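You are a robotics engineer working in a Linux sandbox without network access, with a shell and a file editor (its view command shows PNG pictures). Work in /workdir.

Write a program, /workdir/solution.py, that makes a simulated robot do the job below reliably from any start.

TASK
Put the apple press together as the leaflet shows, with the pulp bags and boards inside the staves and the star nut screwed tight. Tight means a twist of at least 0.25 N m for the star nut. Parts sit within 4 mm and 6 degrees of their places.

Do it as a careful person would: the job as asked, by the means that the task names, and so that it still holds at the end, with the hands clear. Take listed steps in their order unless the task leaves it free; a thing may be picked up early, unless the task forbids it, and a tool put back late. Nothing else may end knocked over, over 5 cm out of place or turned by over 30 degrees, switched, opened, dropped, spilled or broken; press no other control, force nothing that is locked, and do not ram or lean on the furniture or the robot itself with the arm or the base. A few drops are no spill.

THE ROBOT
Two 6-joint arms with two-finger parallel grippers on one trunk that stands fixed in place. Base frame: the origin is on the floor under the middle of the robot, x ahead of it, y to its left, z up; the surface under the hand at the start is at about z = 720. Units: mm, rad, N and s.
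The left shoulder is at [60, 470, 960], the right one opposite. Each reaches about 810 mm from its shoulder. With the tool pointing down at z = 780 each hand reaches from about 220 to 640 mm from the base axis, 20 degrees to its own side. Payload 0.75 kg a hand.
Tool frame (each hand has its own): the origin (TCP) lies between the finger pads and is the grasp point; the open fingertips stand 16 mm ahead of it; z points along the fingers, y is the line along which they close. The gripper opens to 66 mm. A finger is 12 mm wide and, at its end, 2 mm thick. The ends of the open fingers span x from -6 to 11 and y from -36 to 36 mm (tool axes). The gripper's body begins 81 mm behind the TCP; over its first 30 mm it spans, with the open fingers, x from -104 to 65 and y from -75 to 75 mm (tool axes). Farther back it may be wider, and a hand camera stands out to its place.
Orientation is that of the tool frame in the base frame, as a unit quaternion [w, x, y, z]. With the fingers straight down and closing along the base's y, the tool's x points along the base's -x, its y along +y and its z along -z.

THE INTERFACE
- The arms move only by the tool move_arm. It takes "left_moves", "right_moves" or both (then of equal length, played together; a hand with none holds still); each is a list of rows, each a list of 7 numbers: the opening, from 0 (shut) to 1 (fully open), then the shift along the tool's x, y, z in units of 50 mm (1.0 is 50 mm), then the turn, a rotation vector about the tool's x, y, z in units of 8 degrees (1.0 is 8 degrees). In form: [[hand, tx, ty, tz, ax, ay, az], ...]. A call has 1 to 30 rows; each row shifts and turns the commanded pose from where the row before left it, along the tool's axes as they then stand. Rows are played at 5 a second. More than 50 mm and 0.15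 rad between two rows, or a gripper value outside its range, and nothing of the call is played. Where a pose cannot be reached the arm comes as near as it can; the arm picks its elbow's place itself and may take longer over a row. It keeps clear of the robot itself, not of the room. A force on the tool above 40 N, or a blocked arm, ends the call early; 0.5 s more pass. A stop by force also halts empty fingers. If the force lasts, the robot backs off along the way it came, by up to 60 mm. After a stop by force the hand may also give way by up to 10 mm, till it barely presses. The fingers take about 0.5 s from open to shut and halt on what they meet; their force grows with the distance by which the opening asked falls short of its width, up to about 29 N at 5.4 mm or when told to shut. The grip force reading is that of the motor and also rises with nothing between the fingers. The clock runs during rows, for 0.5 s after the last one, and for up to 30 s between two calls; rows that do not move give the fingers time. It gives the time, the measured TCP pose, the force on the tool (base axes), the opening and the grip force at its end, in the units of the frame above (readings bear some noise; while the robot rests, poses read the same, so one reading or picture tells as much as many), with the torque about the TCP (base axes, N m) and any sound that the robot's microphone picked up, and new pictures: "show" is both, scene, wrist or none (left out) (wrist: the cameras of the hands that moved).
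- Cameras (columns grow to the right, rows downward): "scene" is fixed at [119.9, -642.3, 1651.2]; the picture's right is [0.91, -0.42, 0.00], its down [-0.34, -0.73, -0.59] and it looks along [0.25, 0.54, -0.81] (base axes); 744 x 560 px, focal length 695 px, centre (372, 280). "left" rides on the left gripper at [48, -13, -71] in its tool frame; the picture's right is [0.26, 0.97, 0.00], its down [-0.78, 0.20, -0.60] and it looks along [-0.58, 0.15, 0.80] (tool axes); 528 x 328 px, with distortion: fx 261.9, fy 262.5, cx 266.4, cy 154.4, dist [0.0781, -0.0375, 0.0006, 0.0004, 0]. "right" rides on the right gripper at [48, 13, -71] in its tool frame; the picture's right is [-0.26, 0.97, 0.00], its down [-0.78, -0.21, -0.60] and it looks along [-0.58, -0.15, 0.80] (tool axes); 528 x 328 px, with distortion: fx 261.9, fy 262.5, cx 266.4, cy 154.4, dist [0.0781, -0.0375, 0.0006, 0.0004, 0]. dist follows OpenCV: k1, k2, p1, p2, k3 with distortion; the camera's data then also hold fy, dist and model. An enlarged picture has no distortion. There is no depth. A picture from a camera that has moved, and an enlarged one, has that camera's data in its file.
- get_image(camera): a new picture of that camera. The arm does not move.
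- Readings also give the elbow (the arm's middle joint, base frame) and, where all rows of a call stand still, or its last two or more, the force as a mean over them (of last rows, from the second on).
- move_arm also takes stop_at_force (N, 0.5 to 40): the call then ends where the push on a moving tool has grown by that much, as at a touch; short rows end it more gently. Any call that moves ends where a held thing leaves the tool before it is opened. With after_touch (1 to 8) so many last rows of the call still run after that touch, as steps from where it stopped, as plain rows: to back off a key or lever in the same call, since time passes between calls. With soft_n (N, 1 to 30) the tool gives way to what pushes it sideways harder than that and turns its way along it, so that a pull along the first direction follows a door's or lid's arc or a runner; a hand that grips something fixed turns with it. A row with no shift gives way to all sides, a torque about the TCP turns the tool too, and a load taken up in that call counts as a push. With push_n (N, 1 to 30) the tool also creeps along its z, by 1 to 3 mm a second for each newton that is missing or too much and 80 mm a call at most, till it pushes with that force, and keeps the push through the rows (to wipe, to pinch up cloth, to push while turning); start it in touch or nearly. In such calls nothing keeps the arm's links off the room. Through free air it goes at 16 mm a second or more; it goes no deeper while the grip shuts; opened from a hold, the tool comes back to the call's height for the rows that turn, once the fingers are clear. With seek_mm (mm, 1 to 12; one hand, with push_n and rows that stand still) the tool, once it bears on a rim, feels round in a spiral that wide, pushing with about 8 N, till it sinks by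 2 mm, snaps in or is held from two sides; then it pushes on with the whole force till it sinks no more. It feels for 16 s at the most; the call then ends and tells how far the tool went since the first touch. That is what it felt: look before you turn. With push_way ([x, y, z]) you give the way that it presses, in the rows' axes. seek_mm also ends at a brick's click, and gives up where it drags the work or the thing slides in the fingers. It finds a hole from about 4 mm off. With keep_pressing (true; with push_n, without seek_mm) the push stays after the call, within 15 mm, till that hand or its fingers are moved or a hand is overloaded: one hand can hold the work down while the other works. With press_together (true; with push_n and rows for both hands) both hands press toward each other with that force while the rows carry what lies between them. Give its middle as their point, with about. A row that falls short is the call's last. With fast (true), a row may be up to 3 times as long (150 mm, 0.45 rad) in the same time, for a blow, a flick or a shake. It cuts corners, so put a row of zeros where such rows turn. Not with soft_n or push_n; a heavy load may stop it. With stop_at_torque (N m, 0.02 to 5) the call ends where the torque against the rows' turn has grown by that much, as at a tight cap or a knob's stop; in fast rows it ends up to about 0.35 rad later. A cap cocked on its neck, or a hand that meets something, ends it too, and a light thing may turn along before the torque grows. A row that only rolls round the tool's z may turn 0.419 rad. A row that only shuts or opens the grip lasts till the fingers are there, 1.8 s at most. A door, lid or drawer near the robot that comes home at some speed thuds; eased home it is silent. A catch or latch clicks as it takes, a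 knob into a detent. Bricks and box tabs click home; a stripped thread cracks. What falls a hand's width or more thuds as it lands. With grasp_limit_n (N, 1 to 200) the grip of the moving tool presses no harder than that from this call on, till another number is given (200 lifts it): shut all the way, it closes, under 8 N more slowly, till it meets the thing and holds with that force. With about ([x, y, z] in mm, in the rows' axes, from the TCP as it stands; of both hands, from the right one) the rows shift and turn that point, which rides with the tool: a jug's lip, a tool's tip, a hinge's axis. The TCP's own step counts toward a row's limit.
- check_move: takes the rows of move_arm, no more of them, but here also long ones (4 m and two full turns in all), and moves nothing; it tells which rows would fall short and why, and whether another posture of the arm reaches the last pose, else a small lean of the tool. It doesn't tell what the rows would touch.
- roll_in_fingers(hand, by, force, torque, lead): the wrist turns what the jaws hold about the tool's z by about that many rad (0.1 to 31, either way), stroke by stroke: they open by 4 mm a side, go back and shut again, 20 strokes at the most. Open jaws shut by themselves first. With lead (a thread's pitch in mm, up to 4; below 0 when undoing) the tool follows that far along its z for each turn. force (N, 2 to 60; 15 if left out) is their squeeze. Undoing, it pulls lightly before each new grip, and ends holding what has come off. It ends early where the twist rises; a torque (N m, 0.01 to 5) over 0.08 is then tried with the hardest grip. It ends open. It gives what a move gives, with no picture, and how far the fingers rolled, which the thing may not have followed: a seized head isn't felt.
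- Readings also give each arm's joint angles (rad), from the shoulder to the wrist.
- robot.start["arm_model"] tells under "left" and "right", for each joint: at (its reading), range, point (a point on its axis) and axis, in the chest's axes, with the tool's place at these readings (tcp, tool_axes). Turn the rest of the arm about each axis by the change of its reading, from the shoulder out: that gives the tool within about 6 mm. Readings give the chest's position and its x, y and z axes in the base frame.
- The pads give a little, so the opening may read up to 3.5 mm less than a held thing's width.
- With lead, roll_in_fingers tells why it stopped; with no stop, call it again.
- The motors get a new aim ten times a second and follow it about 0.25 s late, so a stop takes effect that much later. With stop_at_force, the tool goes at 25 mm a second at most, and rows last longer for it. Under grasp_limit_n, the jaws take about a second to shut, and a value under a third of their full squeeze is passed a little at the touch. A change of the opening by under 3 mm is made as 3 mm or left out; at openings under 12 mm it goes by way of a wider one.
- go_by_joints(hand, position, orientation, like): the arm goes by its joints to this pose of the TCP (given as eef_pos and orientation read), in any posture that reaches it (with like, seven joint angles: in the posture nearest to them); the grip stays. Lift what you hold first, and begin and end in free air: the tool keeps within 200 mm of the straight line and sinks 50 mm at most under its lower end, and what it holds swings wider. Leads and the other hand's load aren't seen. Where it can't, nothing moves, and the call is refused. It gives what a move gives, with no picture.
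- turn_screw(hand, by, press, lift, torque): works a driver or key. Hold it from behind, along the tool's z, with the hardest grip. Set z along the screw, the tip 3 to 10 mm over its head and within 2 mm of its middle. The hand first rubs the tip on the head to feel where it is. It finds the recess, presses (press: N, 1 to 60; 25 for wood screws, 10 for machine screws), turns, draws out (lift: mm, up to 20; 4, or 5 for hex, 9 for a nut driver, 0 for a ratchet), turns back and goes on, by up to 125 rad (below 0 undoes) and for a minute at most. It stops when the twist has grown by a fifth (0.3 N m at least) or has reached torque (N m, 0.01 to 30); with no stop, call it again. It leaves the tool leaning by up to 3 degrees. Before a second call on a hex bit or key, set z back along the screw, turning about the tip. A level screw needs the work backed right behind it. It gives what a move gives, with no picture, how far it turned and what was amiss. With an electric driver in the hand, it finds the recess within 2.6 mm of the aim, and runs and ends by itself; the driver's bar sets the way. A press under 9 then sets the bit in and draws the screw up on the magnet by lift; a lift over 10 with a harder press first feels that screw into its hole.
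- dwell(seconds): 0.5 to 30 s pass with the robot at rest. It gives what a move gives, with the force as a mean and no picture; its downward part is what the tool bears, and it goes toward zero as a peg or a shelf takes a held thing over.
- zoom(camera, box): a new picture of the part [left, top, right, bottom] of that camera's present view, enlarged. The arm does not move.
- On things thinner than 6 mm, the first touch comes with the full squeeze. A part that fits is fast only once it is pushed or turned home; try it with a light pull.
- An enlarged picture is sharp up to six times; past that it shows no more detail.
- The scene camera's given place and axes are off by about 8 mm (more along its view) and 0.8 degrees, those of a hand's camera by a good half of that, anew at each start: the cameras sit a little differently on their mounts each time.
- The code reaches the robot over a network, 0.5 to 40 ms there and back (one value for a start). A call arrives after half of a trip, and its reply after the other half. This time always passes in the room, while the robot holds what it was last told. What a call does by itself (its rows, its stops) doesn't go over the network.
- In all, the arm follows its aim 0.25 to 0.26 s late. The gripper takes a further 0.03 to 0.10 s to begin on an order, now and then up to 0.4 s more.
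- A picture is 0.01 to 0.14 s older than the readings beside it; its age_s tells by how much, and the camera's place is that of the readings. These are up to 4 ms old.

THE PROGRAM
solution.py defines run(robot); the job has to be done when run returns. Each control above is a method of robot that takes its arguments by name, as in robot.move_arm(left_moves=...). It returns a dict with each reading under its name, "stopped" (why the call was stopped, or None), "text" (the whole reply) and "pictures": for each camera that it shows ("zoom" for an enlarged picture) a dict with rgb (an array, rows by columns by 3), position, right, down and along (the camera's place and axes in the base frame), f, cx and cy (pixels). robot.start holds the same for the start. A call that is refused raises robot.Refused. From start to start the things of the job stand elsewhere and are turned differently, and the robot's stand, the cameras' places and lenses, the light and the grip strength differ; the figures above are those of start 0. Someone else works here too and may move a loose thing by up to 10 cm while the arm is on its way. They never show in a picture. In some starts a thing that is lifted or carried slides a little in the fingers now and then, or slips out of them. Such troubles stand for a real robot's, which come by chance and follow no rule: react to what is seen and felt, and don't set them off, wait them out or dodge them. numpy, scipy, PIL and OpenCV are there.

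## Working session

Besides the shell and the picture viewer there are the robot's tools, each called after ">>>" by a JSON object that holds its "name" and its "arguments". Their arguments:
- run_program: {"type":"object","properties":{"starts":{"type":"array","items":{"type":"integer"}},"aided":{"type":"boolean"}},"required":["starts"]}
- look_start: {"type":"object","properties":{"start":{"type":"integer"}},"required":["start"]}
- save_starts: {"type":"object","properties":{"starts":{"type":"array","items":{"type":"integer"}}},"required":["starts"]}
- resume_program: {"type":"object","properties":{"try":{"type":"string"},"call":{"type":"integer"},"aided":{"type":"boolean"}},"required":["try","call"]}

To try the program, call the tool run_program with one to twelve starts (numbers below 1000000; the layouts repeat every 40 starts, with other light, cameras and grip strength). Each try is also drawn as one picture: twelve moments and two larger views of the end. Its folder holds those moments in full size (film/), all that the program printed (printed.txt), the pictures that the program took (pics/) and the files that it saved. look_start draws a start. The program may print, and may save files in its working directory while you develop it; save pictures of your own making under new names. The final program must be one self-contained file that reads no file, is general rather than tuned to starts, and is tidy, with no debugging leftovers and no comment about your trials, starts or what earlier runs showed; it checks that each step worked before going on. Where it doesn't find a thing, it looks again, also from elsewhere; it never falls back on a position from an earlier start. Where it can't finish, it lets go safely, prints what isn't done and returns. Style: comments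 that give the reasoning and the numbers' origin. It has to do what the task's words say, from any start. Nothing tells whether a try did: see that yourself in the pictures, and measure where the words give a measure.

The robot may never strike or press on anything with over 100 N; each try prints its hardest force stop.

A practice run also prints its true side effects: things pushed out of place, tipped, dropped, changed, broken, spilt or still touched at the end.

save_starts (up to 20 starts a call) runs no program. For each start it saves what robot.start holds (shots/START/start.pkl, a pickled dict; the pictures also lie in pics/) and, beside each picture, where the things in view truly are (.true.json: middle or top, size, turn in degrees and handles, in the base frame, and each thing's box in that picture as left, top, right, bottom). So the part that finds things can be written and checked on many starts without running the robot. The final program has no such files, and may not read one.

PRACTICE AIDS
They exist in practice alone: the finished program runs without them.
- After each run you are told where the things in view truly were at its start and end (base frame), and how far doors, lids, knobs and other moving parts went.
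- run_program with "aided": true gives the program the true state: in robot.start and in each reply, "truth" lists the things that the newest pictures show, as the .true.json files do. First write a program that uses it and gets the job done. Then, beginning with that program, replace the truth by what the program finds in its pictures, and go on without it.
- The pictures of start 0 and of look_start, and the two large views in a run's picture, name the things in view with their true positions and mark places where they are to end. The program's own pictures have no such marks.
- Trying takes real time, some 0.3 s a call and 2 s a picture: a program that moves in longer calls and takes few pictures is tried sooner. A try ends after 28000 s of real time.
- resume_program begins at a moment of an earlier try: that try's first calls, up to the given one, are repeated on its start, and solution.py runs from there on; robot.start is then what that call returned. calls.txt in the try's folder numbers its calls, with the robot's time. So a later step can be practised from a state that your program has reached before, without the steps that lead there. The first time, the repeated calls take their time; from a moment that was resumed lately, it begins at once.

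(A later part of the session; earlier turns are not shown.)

```bash
cd /workdir; cat src/p90_job.py
```

```text
# --------------------------------------------------------------------- job

NUT_DOWN = 171.5        # the washer's top, over the table
TWIST = 0.45            # N m beyond the joints' friction.  The task asks 0.25; at about 1.1 the whole press turns.
FREE_RUN = rad(1200)    # the nut has 4 1/4 turns to go, so after its first stroke it surely runs free this far
CREEP = rad(4)          # a tight nut's twist grows by 0.1 N m a degree, so such a step cannot turn the press


class Job(Shoves):
    """The leaflet's steps, each part checked in its place before the next."""

    def __init__(self, robot):
        super().__init__(robot)
        self.tight, self.turned = False, 0.0
        self.friction = [0.15]      # the torques read on the nut while it ran free

    def held(self):
        return [arm.load for arm in self.arms if arm.load]

    def haunts(self, thing):
        """The hollows under a thing into which it may have dropped: its seats, and the sockets of the staves."""
        seats = [seat for step in STEPS for seat in self.open_seats(step) if seat.kind is thing.kind]
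        places = [self.pan.T @ seat.local for seat in seats]
        if thing.kind is STAVE:
            places += [T for T in self.all_of(TRAY)[0].T @ SOCKETS if self.vacant(STAVE, T)]
        aside = [np.linalg.norm((apply(T, thing.kind.mesh.middle) - thing.middle)[:2]) for T in places]
        return [places[k] for k in np.argsort(aside)[:2] if aside[k] < 25]

    def find_in_hand(self, thing):
        """Look for a held thing that may have swung far round between the pads.  Returns whether it was seen."""
        arm, before = thing.holder, thing.local
        for degrees in (25, -25, 50, -50, 0):
            thing.put(arm.tool @ shift(*PAD) @ turn(Y, rad(degrees)) @ shift(*-PAD) @ before, spread(1, 1), arm)
            if self.look(thing, [spread((5, 1, 5), (2, 9, 2))], arm.tool @ shift(*PAD), least=0.4):
                return True
        return False

    def set_down(self, thing):
        """Put a held thing on the table by feel: standing or lying if it can be, or else just as it is held."""
        arm, rests = thing.holder, [rest for rest, _ in thing.kind.rests] + [thing.kind.resting(thing.T)]
        transfer = self.park(self.source(thing), rests)
        self.approach(arm, transfer.target.way[-1] @ transfer.goal @ transfer.grasp)
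        self.sink(arm, transfer.goal, -2.0)
        self.let_go(arm, arm.gripped + 12)

    def find_pan_again(self):
        """Look for it with a free hand's camera.  It still stands flat, with all that is in it."""
        before, arm = self.pan.T, self.nearest_arm(self.pan.middle)
        arm = self.other(arm) if arm.load else arm

        def likeness(T):
            # It looks the same every 30 degrees, and is taken to have turned by the least of these.
            self.pan.put(shift(*(T - before)[:2, 3]) @ before @ turn(Z, wrap(heading(inv(before) @ T), rad(30))),
                         spread((5, 5, 0.1), (0.03, 0.03, 4)))
            return self.fit(self.pan, [picture]).likeness

        for _ in range(3):
            q = self.viewpoint(arm, samples(self.pan), (300, 450), (40, 85), lambda _, q: -2 * effort(arm.q, q), 0.7)
            if q is not None:
                self.go(arm, q)
                picture = self.picture(arm.camera, samples(self.pan), 110)
                best = max([before] + search(PAN, [picture], around(before[:3, 3], 130), TABLE, 4), key=likeness)
                if likeness(best) > LIKE_ENOUGH and self.sight_pan(picture):
                    if apart(self.pan.T, before)[0] < 4:        # then it was the scene camera that was off
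                        self.belief.restart(self.scene.block, np.diag(self.scene.doubt ** 2))
                        self.sighted.pop(self.scene, None)
                    return
                likeness(before)
        raise Stuck("the pan was lost")

    def find_again(self, thing):
        """Look for a thing that was moved or has fallen: where it was, then near there, then all over the table."""
        if thing is self.pan:
            return self.find_pan_again()
        if thing.holder and not thing.holder.dropped:
            if self.find_in_hand(thing):
                return
            self.set_down(thing)
        near, arm, thing.seat = around(thing.middle, 140), thing.holder, None
        places = [thing.T] if thing in self.things and not arm else []
        self.things = [t for t in self.things if t is not thing]
        if arm:
            print(f"A {thing.kind.name} has slipped out of the fingers.")
            thing.put(thing.T, spread(4, 4))
            arm.load = None
            self.let_go(arm, arm.gripped + 8)
        for T in places or self.haunts(thing):
            thing.put(T, spread(4, 4))
            self.things.append(thing)
            if not self.confirm([thing]):
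                return
            self.things.remove(thing)
        for region, least in ((near, SURE), (WORK_AREA, SURE), (near, 0)):
            if not self.hunt([thing], self.cover(region, 3), region, True, least):
                return
        raise Stuck(f"a {thing.kind.name} was lost")

    def draw_off(self, arm):
        """Get an arm that was stopped off whatever it has met."""
        if arm.dropped:
            raise Lost(arm.load)
        if arm.load:
            arm.glide(shift(z=25) @ arm.tool, gain=0)
        else:
            self.let_go(arm, arm.width + 8)

    def attempt(self, step, *arguments):
        """Try a step.  If it is cut short, make sure again of where things are and return None."""
        try:
            return step(*arguments)
        except Stuck as trouble:
            print("Trying another way:", trouble)
            return None
        except (Interrupted, Lost) as trouble:
            print("Making sure again:", trouble)
            troubles = [trouble]
        for _ in range(6):
            try:
                if isinstance(troubles[-1], Lost):
                    self.find_again(troubles[-1].thing)
                else:
                    self.draw_off(troubles[-1].arm)
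                troubles.pop()
            except (Interrupted, Lost) as trouble:
                troubles = [t for t in troubles if isinstance(t, Lost)] + [trouble]
            if not troubles:
                return None
        raise Stuck("one mishap led to another")

    def coax(self, things):
        """Do something about one of these things, none of which is handy.  Returns False if nothing can be done."""
        for remedy, thing in product((self.coaxing, self.hindrance, self.poking), things):
            found = remedy(thing)
            if isinstance(found, Thing):
                if self.take(self.park(self.source(found), [found.kind.rests[0][0]])):
                    self.set_down(found)
            elif found and self.make(found):
                self.find_again(thing)
            if found:
                return True
        return False

    def move_once(self, seat, things, detour, whim, leeway):
        """One transfer towards a seat.  Returns the thing if it was put down or is held out, else None."""
        if any(thing.kind is not seat.kind for thing in self.held()):
            return self.set_down(*self.held())
        if not (self.held() or any(map(self.handy, things))) and self.coax(things):
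            return None
        transfer = self.plan(seat, self.held() or things, detour, whim)
        thing = transfer.source.thing
        if not (thing.holder is transfer.arm or self.take(transfer)):
            return None
        if not transfer.target.way:
            self.approach(transfer.arm, transfer.goal @ inv(thing.local))
            return thing
        if not self.deliver(transfer, leeway if transfer.target.seat else (10, 2.5)):
            return None
        if not self.look(thing, [spread(0.5, 0.5), spread((4, 4, 1), (2, 2, 5)), spread((8, 8, 2), 10)]):
            raise Lost(thing)
        if not transfer.target.seat and max(apart(levelled(thing, transfer.goal), thing.T)) < 5:
            thing.put(levelled(thing, transfer.goal), spread((0.8, 0.8, 0.3), (0.3, 0.3, 0.8)))
        return thing

    def fill(self, seat):
        things, stops, failures = self.loose(seat.kind), 0, 0
        for attempt in range(25):
            # The task allows 4 mm and 6 degrees.  Some of that is kept for what the cameras may miss, and a
            # board has to leave room for the staves as well.
            leeway = np.minimum(np.array((2.0, 3.2) if seat.kind is BOARD else (2.8, 4.0)) + attempt / 12, (3.2, 4.8))
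            # Each stop makes another less welcome, lest a part be passed to and fro.  A failing hold is given up.
            detour = -DETOUR if self.held() and failures % 6 == 5 else DETOUR * 3 ** min(stops, 3)
            moved = self.attempt(self.move_once, seat, things, detour, min(0.4 * failures, 1.5), leeway)
            for thing in self.loose(seat.kind):
                if not thing.holder and (misfit(thing, self.pan.T @ seat.local) < leeway + 0.5).all():
                    thing.put(levelled(thing, self.pan.T @ seat.local), spread(0.8, 0.8), self.pan)
                    thing.seat = seat
                    return
            stops, failures = (stops + 1, 0) if moved else (stops, failures + 1)
            things = [moved] if moved else things if failures < 3 else self.loose(seat.kind)
        raise Stuck(f"a {seat.kind.name} would not go into its place")

    # The nut.

    def follow_nut(self, nut):
        """See how far round and down the nut is.  Returns its height over the washer."""
        if not self.look(nut, [spread((0.5, 0.5, 1), (0.3, 0.3, 4)), spread(3, (2, 2, 15))]):
            raise Lost(nut)
        return nut.T[2, 3] - TABLE - NUT_DOWN

    def spin(self, arm, nut, tool, stroke):
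        """A quick stroke on a nut that should run free.  If it does not, all further strokes are slow."""
        try:
            self.wind(arm, tool, nut.T, stroke, gain=0, stop_at_torque=TWIST)
            free = arm.torque < TWIST
        except Interrupted:
            free = False
        self.turned += stroke if free else FREE_RUN

    def creep(self, arm, nut, tool, stroke):
        """A stroke of small steps.  The nut is tight where the twist has grown and the hand is held back."""
        for step in range(round(stroke / CREEP)):
            start = wound(tool, nut.T, step * CREEP)
            self.wind(arm, start, nut.T, CREEP, gain=0)
            twist, behind = arm.torque - max(np.median(self.friction), 0.15), heading(arm.tool @ inv(start)) + CREEP
            if twist > TWIST and (behind > rad(1.5) or twist > 1.8 * TWIST):
                self.tight = True
                return
            self.friction.append(arm.torque)

    def screw(self, nut):
        """Stroke by stroke, with the hand leaning as far as its reach demands."""
        berths = [Berth(self, nut, nut.T, [], 8.5, toll, stroke=stroke) for toll, stroke in STROKES]
        grip = Transfer(self.arms, [(berth, Held(nut, berth.grasps)) for berth in berths])
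        if not grip:
            raise Stuck("no hand can turn the nut")
        arm, stroke = grip.chosen().arm, grip.source.stroke
        self.watch(arm, samples(nut), self.sweep(arm, nut.T @ grip.grasp, nut.T, stroke), nut)
        if not self.reach(grip):
            return
        start = nut.T
        for _ in range(round(3 * 2 * math.pi / stroke)):
            height, tool = self.follow_nut(nut), nut.T @ grip.grasp
            # A nut that has slipped round is taken anew.
            if apart(arm.tool, tool)[1] > 8 or apart(nut.T, start)[1] > 15 or not arm.pinch(grip.width):
                break
            quick = self.turned + stroke <= FREE_RUN and height > 1.5
            (self.spin if quick else self.creep)(arm, nut, shift(z=-1) @ tool, stroke)
            turned = wrap(heading(tool @ inv(arm.tool)) - stroke / 2) + stroke / 2
            nut.put(wound(nut.T, nut.T, turned) @ turn(Z, stroke), spread((0.5, 0.5, 1), (0.5, 0.5, 2)), self.pan)
            arm.set_opening(FULL_OPENING)
            if turned < stroke - rad(6) or self.tight:
                break
            end = shift(z=-PITCH * stroke / (2 * math.pi)) @ wound(tool, nut.T, stroke)
            self.wind(arm, end, nut.T, -stroke, gain=0.3)
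        self.let_go(arm, FULL_OPENING)

    def tighten(self):
        nut, = self.all_of(NUT)
        for _ in range(10):
            if np.linalg.norm((nut.T - self.pan.T)[:2, 3]) > 8:
                nut.seat, self.turned = None, 0.0
                self.fill(NUT_SEAT)
            nut.seat = NUT_SEAT
            self.attempt(self.screw, nut)
            if self.tight:
                return
        raise Stuck("the nut would not come tight")

    # The whole job.

    def put_in(self, kind):
        self.later = self.order(kind)
        for seat in list(self.later):
            del self.later[seat]
            self.fill(seat)
        print(f"Step done: {kind.name}")

    def work(self):
        for arm in self.arms:
            arm.anchor()
        self.survey()
        for kind in dict.fromkeys(step[0].kind for step in STEPS):
            self.put_in(kind)
        self.tighten()

    def undone(self):
        names = [seat.kind.name for step in STEPS for seat in self.open_seats(step)]
        parts = [f"put in {names.count(name)} x {name}" for name in dict.fromkeys(names)]
        return ", ".join(parts + ["screw the nut tight"] * (not self.tight))

    def withdraw(self):
        """Leave with empty hands, clear of the work."""
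        for _ in range(4):
            for thing in self.held():
                self.attempt(self.set_down, thing)
        for arm in sorted(self.arms, key=lambda a: np.linalg.norm(a.tool[:3, 3] - shoulder(a.sign))):
            self.go(arm, HOME)


def run(robot):
    job = Job(robot)
    for step in (job.work, job.withdraw):
        try:
            step()
        except (Stuck, Lost, Interrupted, robot.Refused) as trouble:
            print("Stopped:", trouble)
    print("Not done: " + job.undone() if job.undone() else "The press is put together and its nut is tight.")
```

```bash
cd /workdir; cat src/p30_shapes.py src/p65_search.py src/p70_grasps.py
```

```text
# ------------------------------------------------------------------ shapes
# Sizes are those of the parts themselves, measured in calibrated close-up pictures.  A part's origin
# is the middle of its underside as it stands in the finished press (the pan's: on the table).

TABLE = 720.0           # table top, from the robot's description
BOARD_TOP = 729.0       # the parts are laid out on and beside two 9 mm work boards
FLOOR = 30.0            # the pan's floor, over the table
POCKET_RADIUS = 61.0    # twelve pockets, every 30 degrees from the rib
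POCKET_TOP = 48.5
SPINDLE_TOP = 180.0
STAVE_LENGTH = 120.0
PITCH = 2.0             # of the spindle's thread


class Kind:
    """A sort of thing: its look (mesh, colour), the convex solids that it fills, and the ways it can lie.

    Each of `rests` is (turn about x, turn about z before that, turn after which it looks the same), in degrees.
    The mesh is true to about `vague` mm, which no number of edges in a picture can make up for.
    """

    def __init__(self, name, colour, rests, faces, solids=None, vague=0.3, **look):
        self.name, self.colour, self.vague = name, colour, vague
        self.mesh = Mesh(*faces, **look)
        self.solids = [Solid(s) for s in (faces if solids is None else solids)]
        self.rests = [(self.resting(turn(X, rad(over)) @ turn(Z, rad(round_z))), rad(period))
                      for over, round_z, period in rests]

    def resting(self, T):
        """The pose T, shifted so that the thing stands on the origin."""
        x, y, _ = apply(T, self.mesh.middle)
        return shift(-x, -y, -apply(T, self.mesh.corners)[:, 2].min()) @ T


def half_round(r, flat, n):
    a = np.linspace(math.asin(flat / r), math.pi - math.asin(flat / r), n)
    return r * np.c_[np.cos(a), np.sin(a)]


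def bored_disc(r, height):
    return lathe([(r, 0), (r, height), (8.7, height), (6.7, height - 2), (6.7, 0)], 32, closed=True)


def fence(inner, outer, z0, z1):
    return loft([ring(outer, z0), ring(outer, z1), ring(inner, z1), ring(inner, z0)], closed=True)


def pan_kind():
    """Its rib lies along x and its spout points along -y; what is drawn of it looks the same every 30 degrees."""
    pocket = fence(rectangle(10.5, 22.5), rectangle(17.5, 29.6), FLOOR, POCKET_TOP)
    faces = [lathe([(87, 24), (91.2, 45.8), (90.7, 45.8), (84.5, FLOOR)], 48),
             lathe([(6, FLOOR), (6, SPINDLE_TOP - 1), (5, SPINDLE_TOP)], 16)]
    faces += [apply(turn(Z, rad(30 * k)) @ shift(POCKET_RADIUS), pocket) for k in range(12)]
    solids = [lathe([(94, 0), (94, POCKET_TOP)], 16), lathe([(6.2, FLOOR), (6.2, SPINDLE_TOP)], 12),
              box(-8, 8, -116, -90, 0, 37)]
    return Kind("pan", "red", [(0, 0, 30)], faces, solids, vague=0.15)


LUGS = [box(x - 3.5, x + 3.5, -12.5, 12.5, 20, 45) for x in (66, -66)]


def hoop_kind():
    """A skirt that goes round the staves, a rim that lies on them, and two lugs on its x axis."""
    band = lathe([(72.5, 0), (72.5, 20), (55, 20), (55, 17), (69, 17), (69, 0)], 48, closed=True)
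    sectors = [apply(turn(Z, rad(30 * k)), prism([[73, -19.5], [73, 19.5], [54, 14.5], [54, -14.5]], 0, 20))
               for k in range(12)]
    return Kind("hoop", "red", [(0, 0, 180)], [band] + LUGS, sectors + LUGS, vague=0.4)


def nut_kind():
    a = np.arange(36) * rad(10)
    star = ((24.5 + 3.7 * np.cos(6 * a)) * np.array([np.cos(a), np.sin(a)])).T
    hub = lathe([(14, 0), (14, 14)], 16)
    return Kind("nut", "black", [(0, 0, 60), (53, 0, 360), (90, 0, 360), (180, 0, 60)],
                [prism(star, 14, 28), hub], [prism(star[::6], 14, 28), hub], vague=0.6, spacing=2.0, relief=0.15)


PAN, HOOP, NUT = pan_kind(), hoop_kind(), nut_kind()
STAVE = Kind("stave", "oak", [(90, 90, 180), (90, 0, 180)], [box(-5, 5, -11, 11, 0, STAVE_LENGTH)],
             vague=0.2, spacing=2.5, rounding=1.5)
BAG = Kind("bag", "cream", [(0, 0, 360), (90, 0, 180), (90, 180, 180), (90, 162, 360)],
           [prism(half_round(50, 9, 21), 0, 85)], [prism(half_round(50, 9, 11), 0, 85)], vague=0.6, rounding=4.0)
BOARD = Kind("board", "oak", [(0, 0, 360), (90, 0, 180), (90, 180, 180)],
             [prism(half_round(52, 8, 21), 0, 16)], [prism(half_round(52, 8, 11), 0, 16)], rounding=1.2)
BLOCK = Kind("block", "walnut", [(0, 0, 1), (90, 0, 180)], [bored_disc(28, 28.5)], [prism(circle(28, 16), 0, 28.5)])
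WASHER = Kind("washer", "grey", [(0, 0, 1), (90, 0, 180)], [bored_disc(21, 12)], [prism(circle(21, 16), 0, 12)])

# The staves wait in two rows of six sockets.
SOCKETS = [shift(x, y) for x in (-31, 31) for y in range(-110, 111, 44)]
RACK = Kind("rack", "oak", [(0, 0, 180)], [apply(T, STAVE.mesh.quads) for T in SOCKETS], spacing=5.0, rounding=1.5)
TRAY = Kind("rack's board", "beech", [],
            [apply(T, fence(rectangle(13, 26), rectangle(19, 32), 0, 10)) for T in SOCKETS],
            [box(-60, 250, -135, 135, TABLE - BOARD_TOP, 0), box(-41, -21, -127, 127, 0, 11),
             box(21, 41, -127, 127, 0, 11)], spacing=6.0)
MAT = Kind("work board", "beech", [(0, 0, 90)], [prism(rectangle(270, 270), 0, BOARD_TOP - TABLE)], spacing=6.0)
# An A3 card that leans back by 30 degrees on a foot.
LEAFLET = Kind("leaflet", "white", [(0, 0, 360)],
               [loft([ring(oblong(x - 2, x + 2, -211, 211), z) for x, z in ((0, 0), (147, 257))])],
               [loft([ring(oblong(-4, 195, -214, 214), 0), ring(oblong(143, 153, -214, 214), 260)])], spacing=10.0)


def finger(side):
    sections = [(-75, -21, 21, 6, 27), (-43, -27, 27, 5, 27), (16, -2, 8, 0, 1.5)]     # z, x from, to, y from, to
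    return Solid(loft([ring(oblong(x0, x1, *sorted((side * y0, side * y1))), z) for z, x0, x1, y0, y1 in sections]))


FULL_OPENING = 66.0
FINGERS = [finger(1), finger(-1)]
# In the tool's axes: the fingers' rail, the gripper's body, and the housings on either side of it.
PALM = [Solid(b) for b in (box(-20, 20, -75, 75, -100, -73), box(-40, 30, -38, 38, -175, -90),
                           box(-118, -30, -24, 24, -140, -92))]
CAMERA_HOUSING = Solid(box(20, 63, -27, 27, -100, -72))
# In the axes of the links: turret, upper arm, the two halves of the forearm, wrist.
LIMBS = [Solid(b) for b in (box(-50, 50, -62, 62, -127, 35), box(-30, 75, -52, 52, 0, 325),
                            box(-30, 30, -50, 50, -20, 200), box(-30, 30, -38, 38, 0, 115),
                            box(-25, 25, -36, 36, -20, 50))]


def hand_solids(T, opening):
    fingers = [(f, T @ shift(y=side * opening / 2)) for f, side in zip(FINGERS, (1, -1))]
    return fingers + [(s, T) for s in PALM + [CAMERA_HOUSING]]


def arm_solids(frames, opening):
    return hand_solids(frames[-1], opening) + list(zip(LIMBS[1:], frames[1:]))


# --------------------------------------------------------------- searching

def unhidden(picture, points, bodies=()):
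    """Which points (base axes) a picture shows, not behind the robot or these bodies."""
    view = inv(picture.T)
    seen = apply(view, points)
    shown = picture.shows(seen)
    shown[shown] = ~hidden(seen[shown], [(b, view @ T) for b, T in picture.robot_solids + list(bodies)])
    return shown


def sketch(picture, mesh, T):
    """A few points of a mesh's edges as a picture would show them, relative to the mesh's middle."""
    C = inv(picture.T) @ T
    index, outer = mesh.edges_from(inv(C)[:3, 3])
    points, outward = apply(C, mesh.points[index]), mesh.outward[index] @ C[:3, :3].T
    uv = picture.pixels(points)
    along = picture.pixels(points + 0.1 * mesh.tangents[index] @ C[:3, :3].T) - uv
    weights = np.cumsum(np.linalg.norm(along, axis=1) * mesh.lengths[index] * np.where(outer, 1.0, 0.5))
    count = int(30 + mesh.radius / 2)
    some = np.searchsorted(weights, (np.arange(count) + 0.5) / count * weights[-1])
    middle = picture.pixels(apply(C, mesh.middle))
    return (uv[some] - middle, direction_bins(along[some, ::-1] * [-1, 1]),
            picture.pixels(points[some] - 3 * outward[some]) - middle,
            picture.pixels((points + 5 * outward)[some[outer[some]]]) - middle)


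def search(kind, pictures, region, level, count, rest=0):
    """The likeliest poses of a thing in one of its rests, at about this level in (x from, to, y from, to), best first.

    Wherever the pictures show its colour, its edges are laid over them at every turn.
    """
    mesh, found, (rest, period) = kind.mesh, [], kind.rests[rest]
    step = max(4.0, mesh.radius / 25)
    grid = np.stack(np.meshgrid(np.arange(*region[:2], step), np.arange(*region[2:], step)), -1).reshape(-1, 2)
    places = np.c_[grid, np.full(len(grid), level + apply(rest, mesh.middle)[2])]
    shown = np.array([unhidden(p, places) for p in pictures])
    pixels = np.array([p.pixels(apply(inv(p.T), places)) for p in pictures], np.float32)
    px_per_mm = [p.f / np.linalg.norm(places[s] - p.T[:3, 3], axis=1).mean() if s.any() else 1
                 for p, s in zip(pictures, shown)]
    coloured = np.array([p.colour_at(uv, kind.colour, int(1.6 * mesh.radius * k) + 1)
                         for p, uv, k in zip(pictures, pixels, px_per_mm)]) > 0.16
    worth = np.flatnonzero((coloured & shown).sum(0) > 0.65 * shown.sum(0))
    turns = math.ceil(period * mesh.radius / (1.9 * step))
    ways = [turn(Z, period * k / turns) @ rest for k in range(turns)]
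    # Within a tile the thing looks the same but for a shift.
    tiles = np.unique(grid[worth] // (20 * step), axis=0, return_inverse=True)[1].ravel()
    for tile in np.unique(tiles):
        here = worth[tiles == tile]
        merit, views = np.zeros((turns, len(here))), np.full(len(here), 0.6)
        centre = shift(*grid[here].mean(0), level)
        for v in np.argsort(-shown[:, here].mean(1) * np.minimum(px_per_mm, 1.2))[:5]:
            if shown[v, here].any():
                p, at, seen = pictures[v], pixels[v, here][:, None], shown[v, here]
                blur = min((2, 4, 7), key=lambda b: abs(b - 0.75 * step * px_per_mm[v]))
                views += seen
                for k, way in enumerate(ways):
                    uv, bins, within, without = sketch(p, mesh, centre @ way)
                    merit[k] += seen * (p.edges_at(at + uv, bins, blur).mean(1)
                                        + 0.4 * p.colour_at(at + within, kind.colour).mean(1)
                                        - 0.15 * p.colour_at(at + without, kind.colour).mean(1))
        merit /= views
        for i in np.argsort(-merit.max(0))[:6]:
            found.append((merit[:, i].max(), shift(*grid[here[i]], level) @ ways[merit[:, i].argmax()]))
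    kept, middle = [], shift(*mesh.middle)
    for _, T in sorted(found, key=lambda f: -f[0]):
        if len(kept) < count and all(apart(T @ middle, K @ middle)[0] > 0.3 * mesh.radius for K in kept):
            kept.append(T)
    return kept


# ------------------------------------------------------------------ grasps

PAD = np.array([3.0, 0.0, 10.0])    # the middle of the finger pads, in the tool's axes
BACK = 42.0                         # mm that the open hand comes in and draws off along its fingers


class Grasps:
    """The ways to pinch a kind of thing, and the turns after which the thing is the same as before.

    Each of `holds` is a line (point between the pads, closing direction, width, cost) and a tilt (degrees) by which
    the hand, coming from above and either way round, leans about that line.  The thing is the same after each turn
    by `period` degrees and, if it is `reversible`, upside down.
    """

    def __init__(self, kind, holds, period, reversible=False):
        self.period = rad(period)
        ends = [np.eye(4)] + [shift(z=2 * kind.mesh.middle[2]) @ turn(Y, math.pi)] * reversible
        self.symmetries = np.array([turn(Z, rad(a)) @ end for end in ends for a in range(0, 360, period)])
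        body, rows = Placed([(s, np.eye(4)) for s in kind.solids]), []
        for (point, closing, width, cost), tilt in holds:
            ahead = rot(closing * rad(tilt)) @ -Z
            for y in (closing, -closing):
                R = np.c_[np.cross(y, ahead), y, ahead]
                G = pose(point - R @ PAD, R)
                if Placed(hand_solids(G, width)[2:]).gap(body, 6) >= 6:
                    rows.append((G, width, cost))
        self.poses, self.widths, self.costs = (np.array(column) for column in zip(*rows))

    def only(self, G, width):
        """The same thing with this one grasp."""
        single = copy.copy(self)
        single.poses, single.widths, single.costs = G[None], np.array([width]), np.zeros(1)
        return single


def half_round_lines(r, flat, z, cost=0.0):
    """From flat to round face.  The spindle stands at the flat's middle, so the finger has to go in beside it."""
    lines = []
    for x in (0, 11, -11, 16, -16, 21, -21):
        top = math.sqrt(r * r - max(abs(x) - 3, 0) ** 2)
        lines.append(((x, (top + flat) / 2, z), Y, top - flat, cost + abs(x) / 20))
    return lines


def slanting_lines(r, flat, z):
    """Along a radius, askew to the flat face.  They hold less well, but the hand can lean in other directions."""
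    lines = []
    for degrees in (12, -12, 22, -22, 32, -32):
        closing, near = rot(Z * rad(degrees)) @ Y, flat / math.cos(rad(degrees)) - 5 * abs(math.tan(rad(degrees)))
        lines.append((closing * (r + near) / 2 + Z * z, closing, r - near, 1.5 + abs(degrees) / 8))
    return lines


TILTS = range(-80, 81, 8)
STAVE_TOP = STAVE_LENGTH - 8
# The lines off a stave's axis keep the fingertips off the table where it lies.  Those at its middle get it
# out of a corner.
STAVE_ENDS = [((0, 0, STAVE_TOP), X, 10, 0), ((0, 0, STAVE_TOP), Y, 22, 0.8),
              ((4, 0, STAVE_TOP), Y, 22, 1.6), ((-4, 0, STAVE_TOP), Y, 22, 1.6)]
STAVE_MIDDLES = [line for side in (1, -1) for line in (((0, 7 * side, 72), X, 10, 3), ((4 * side, 0, 72), Y, 22, 3))]
GRASPS = {
    STAVE: Grasps(STAVE, [*product(STAVE_ENDS, TILTS), *product(STAVE_MIDDLES, (-90, -70, -50, 50, 70, 90))],
                  180, True),
    BAG: Grasps(BAG, product(half_round_lines(50, 9, 76) + slanting_lines(50, 9, 76), TILTS), 360, True),
    BOARD: Grasps(BOARD, product(half_round_lines(52, 8, 10.5) + half_round_lines(52, 8, 12.5, 0.7)
                                 + slanting_lines(52, 8, 10.5), TILTS), 360, True),
    BLOCK: Grasps(BLOCK, product([((0, 0, 21), X, 56, 0)], TILTS), 15, True),
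    WASHER: Grasps(WASHER, product([((0, 0, 8.5), X, 42, 0)], TILTS), 15, True),
    # The last line is for a nut that lies on its star.
    NUT: Grasps(NUT, [*product([((0, 0, 22), Y, 49, 0), ((0, 0, 22), X, 56, 0.6)], range(-176, 181, 8)),
                      *product([((0, 0, 17), Y, 49, 1)], range(104, 257, 8))], 60),
    HOOP: Grasps(HOOP, product([((66, 0, 35), X, 7, 0)], TILTS), 180)}


def strain(q, tools):
    """What speaks against postures: a leaning hand, and joints near their ends or the arm near its full stretch."""
    tilt = np.arccos(np.clip(-tools[..., 2, 2], -1, 1))
    room = np.minimum(q - Q_LOW, Q_HIGH - q)
    cost = 0.5 * tilt ** 2 + (np.maximum(0, 1 - room / [0.2, 0.2, 0.4, 0.4, 0.3, 0.3]) ** 2).sum(-1)
    return np.where(reachable(q, 0.03) & (tilt < rad(88)), cost, np.inf)


class Berth:
    """A pose at which a thing is taken or left, and what each grasp of each arm would cost there.

    `way` are the shifts (base axes) that lead the held thing from there into free air; a berth in mid-air has none.
    `room` is how far each open finger stands off the thing, `toll` is what speaks against the berth itself, and
    the hand has to be able to turn the thing there by the angle `stroke`, clockwise.
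    """

    def __init__(self, cell, thing, T, way, room, toll=0.0, seat=None, stroke=0.0):
        self.cell, self.thing, self.T, self.room, self.toll, self.seat = cell, thing, T, room, toll, seat
        self.way, self.grasps, self.known, self.stroke = [pose(w) for w in way], GRASPS[thing.kind], {}, stroke
        self.landmark, self.shunned = cell.pan.T, None

    def survey(self, arm, grasps):
        """Postures and their strain for every symmetry and grasp, heedless of obstacles, and each grasp's least."""
        if (arm, grasps) not in self.known:
            tools = (self.T @ grasps.symmetries)[:, None] @ grasps.poses
            turned = [self.T @ turn(Z, -a) @ inv(self.T) @ tools for a in np.arange(self.stroke, 0.01, -rad(20))]
            tools = np.array([w @ tools for w in self.way[::-1]] + [tools @ shift(z=-BACK), tools] + turned[::-1]
                             + [t @ shift(z=-BACK) for t in turned[:1]])
            q = arm.joints_for(tools)
            steady = np.abs(np.diff(q, axis=0)).max((0, 3)) < 1.0
            cost = strain(q, tools)
            cost = np.where(steady, (cost[len(self.way) + 1] + cost.max(0)) / 2, np.inf)
            self.known[arm, grasps] = q, cost, cost.min(0)
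        return self.known[arm, grasps]

    @cached_property
    def obstacles(self):
        return self.cell.obstacles(None, but=[self.thing])

    def least(self, arm, grasps):
        """For each grasp, what it costs at the very least, as far as that has been worked out."""
        return self.survey(arm, grasps)[2]

    def cost(self, arm, grasps, k):
        """What grasp k costs with the obstacles in mind, and the symmetry to use."""
        if (arm, grasps, k) not in self.known:
            q, strains, least = self.survey(arm, grasps)
            width, best = grasps.widths[k], (np.inf, 0)
            for s in np.argsort(strains[:, k]):
                if strains[s, k] >= best[0]:
                    break
                fingers, rest = 6.0, 8.0        # clearances that are enough; much less is only a last resort
                for n, posture in list(enumerate(q[:, s, k]))[::-1]:
                    solids = arm.solids(posture, min(width + 2 * self.room * (n >= len(self.way)), FULL_OPENING))
                    fingers = Placed(solids[:2]).gap(self.obstacles, fingers)
                    rest = Placed(solids[2:]).gap(self.obstacles, rest) if fingers > 0 else 0
                    if rest < 5 or (self.shunned and Placed(solids).gap(self.shunned, 40) < 40):
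                        break
                else:
                    cramped = 1.5 * (1 - fingers / 6) ** 2 + 3 * max(0, 1 - fingers) + (8 - rest)
                    best = min(best, (strains[s, k] + cramped, s))
            self.known[arm, grasps, k], least[k] = best, best[0]
        return self.known[arm, grasps, k]


class Offer(Berth):
    """A thing at T as one arm, in the posture q, holds it out to the other."""

    def __init__(self, cell, thing, T, giver, q):
        super().__init__(cell, thing, T, [], 8.5)
        self.giver, self.shunned = giver, Placed(giver.solids(q, FULL_OPENING))

    def least(self, arm, grasps):
        return super().least(arm, grasps) + (np.inf if arm is self.giver else 0)


class Held:
    """Stands in for a berth where the thing is in a hand already, or where any grasp will do."""

    def __init__(self, thing, grasps):
        self.thing, self.grasps, self.T, self.toll = thing, grasps, thing.T, 0.0

    def least(self, arm, grasps):
        return np.full(len(grasps.poses), 0 if self.thing.holder in (arm, None) else np.inf)

    def cost(self, arm, grasps, k):
        return 0.0, 0


class Transfer:
    """The cheapest way, if it costs less than `bound`, for an arm to bring a thing from a source to a target."""

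    def __init__(self, arms, pairs, bound=np.inf):
        self.cost = np.inf
        options = []
        for source, target in pairs:
            for arm in arms:
                tolls = source.grasps.costs + source.toll + target.toll
                least = tolls + source.least(arm, source.grasps) + target.least(arm, source.grasps)
                options += [(least[k], tolls[k], k, arm, source, target) for k in np.flatnonzero(least < bound)]
        for least, toll, k, arm, source, target in sorted(options, key=lambda o: o[0]):
            if least >= self.cost:
                break
            grasps = source.grasps
            there, end = target.cost(arm, grasps, k)
            here, start = source.cost(arm, grasps, k) if there < np.inf else (0, 0)
            if here + there + toll < min(self.cost, bound):
                self.cost, self.width = here + there + toll, grasps.widths[k]
                self.arm, self.source, self.target = arm, source, target
                self.symmetry, self.grasp = grasps.symmetries[start], grasps.poses[k]
                self.goal = target.T @ grasps.symmetries[end]

    def chosen(self):
        """Turn the thing's axes so that `grasp` is the tool's pose in them, and `goal` theirs at the end."""
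        self.source.thing.relabel(self.symmetry)
        return self

    def __bool__(self):
        return bool(self.cost < np.inf)
```

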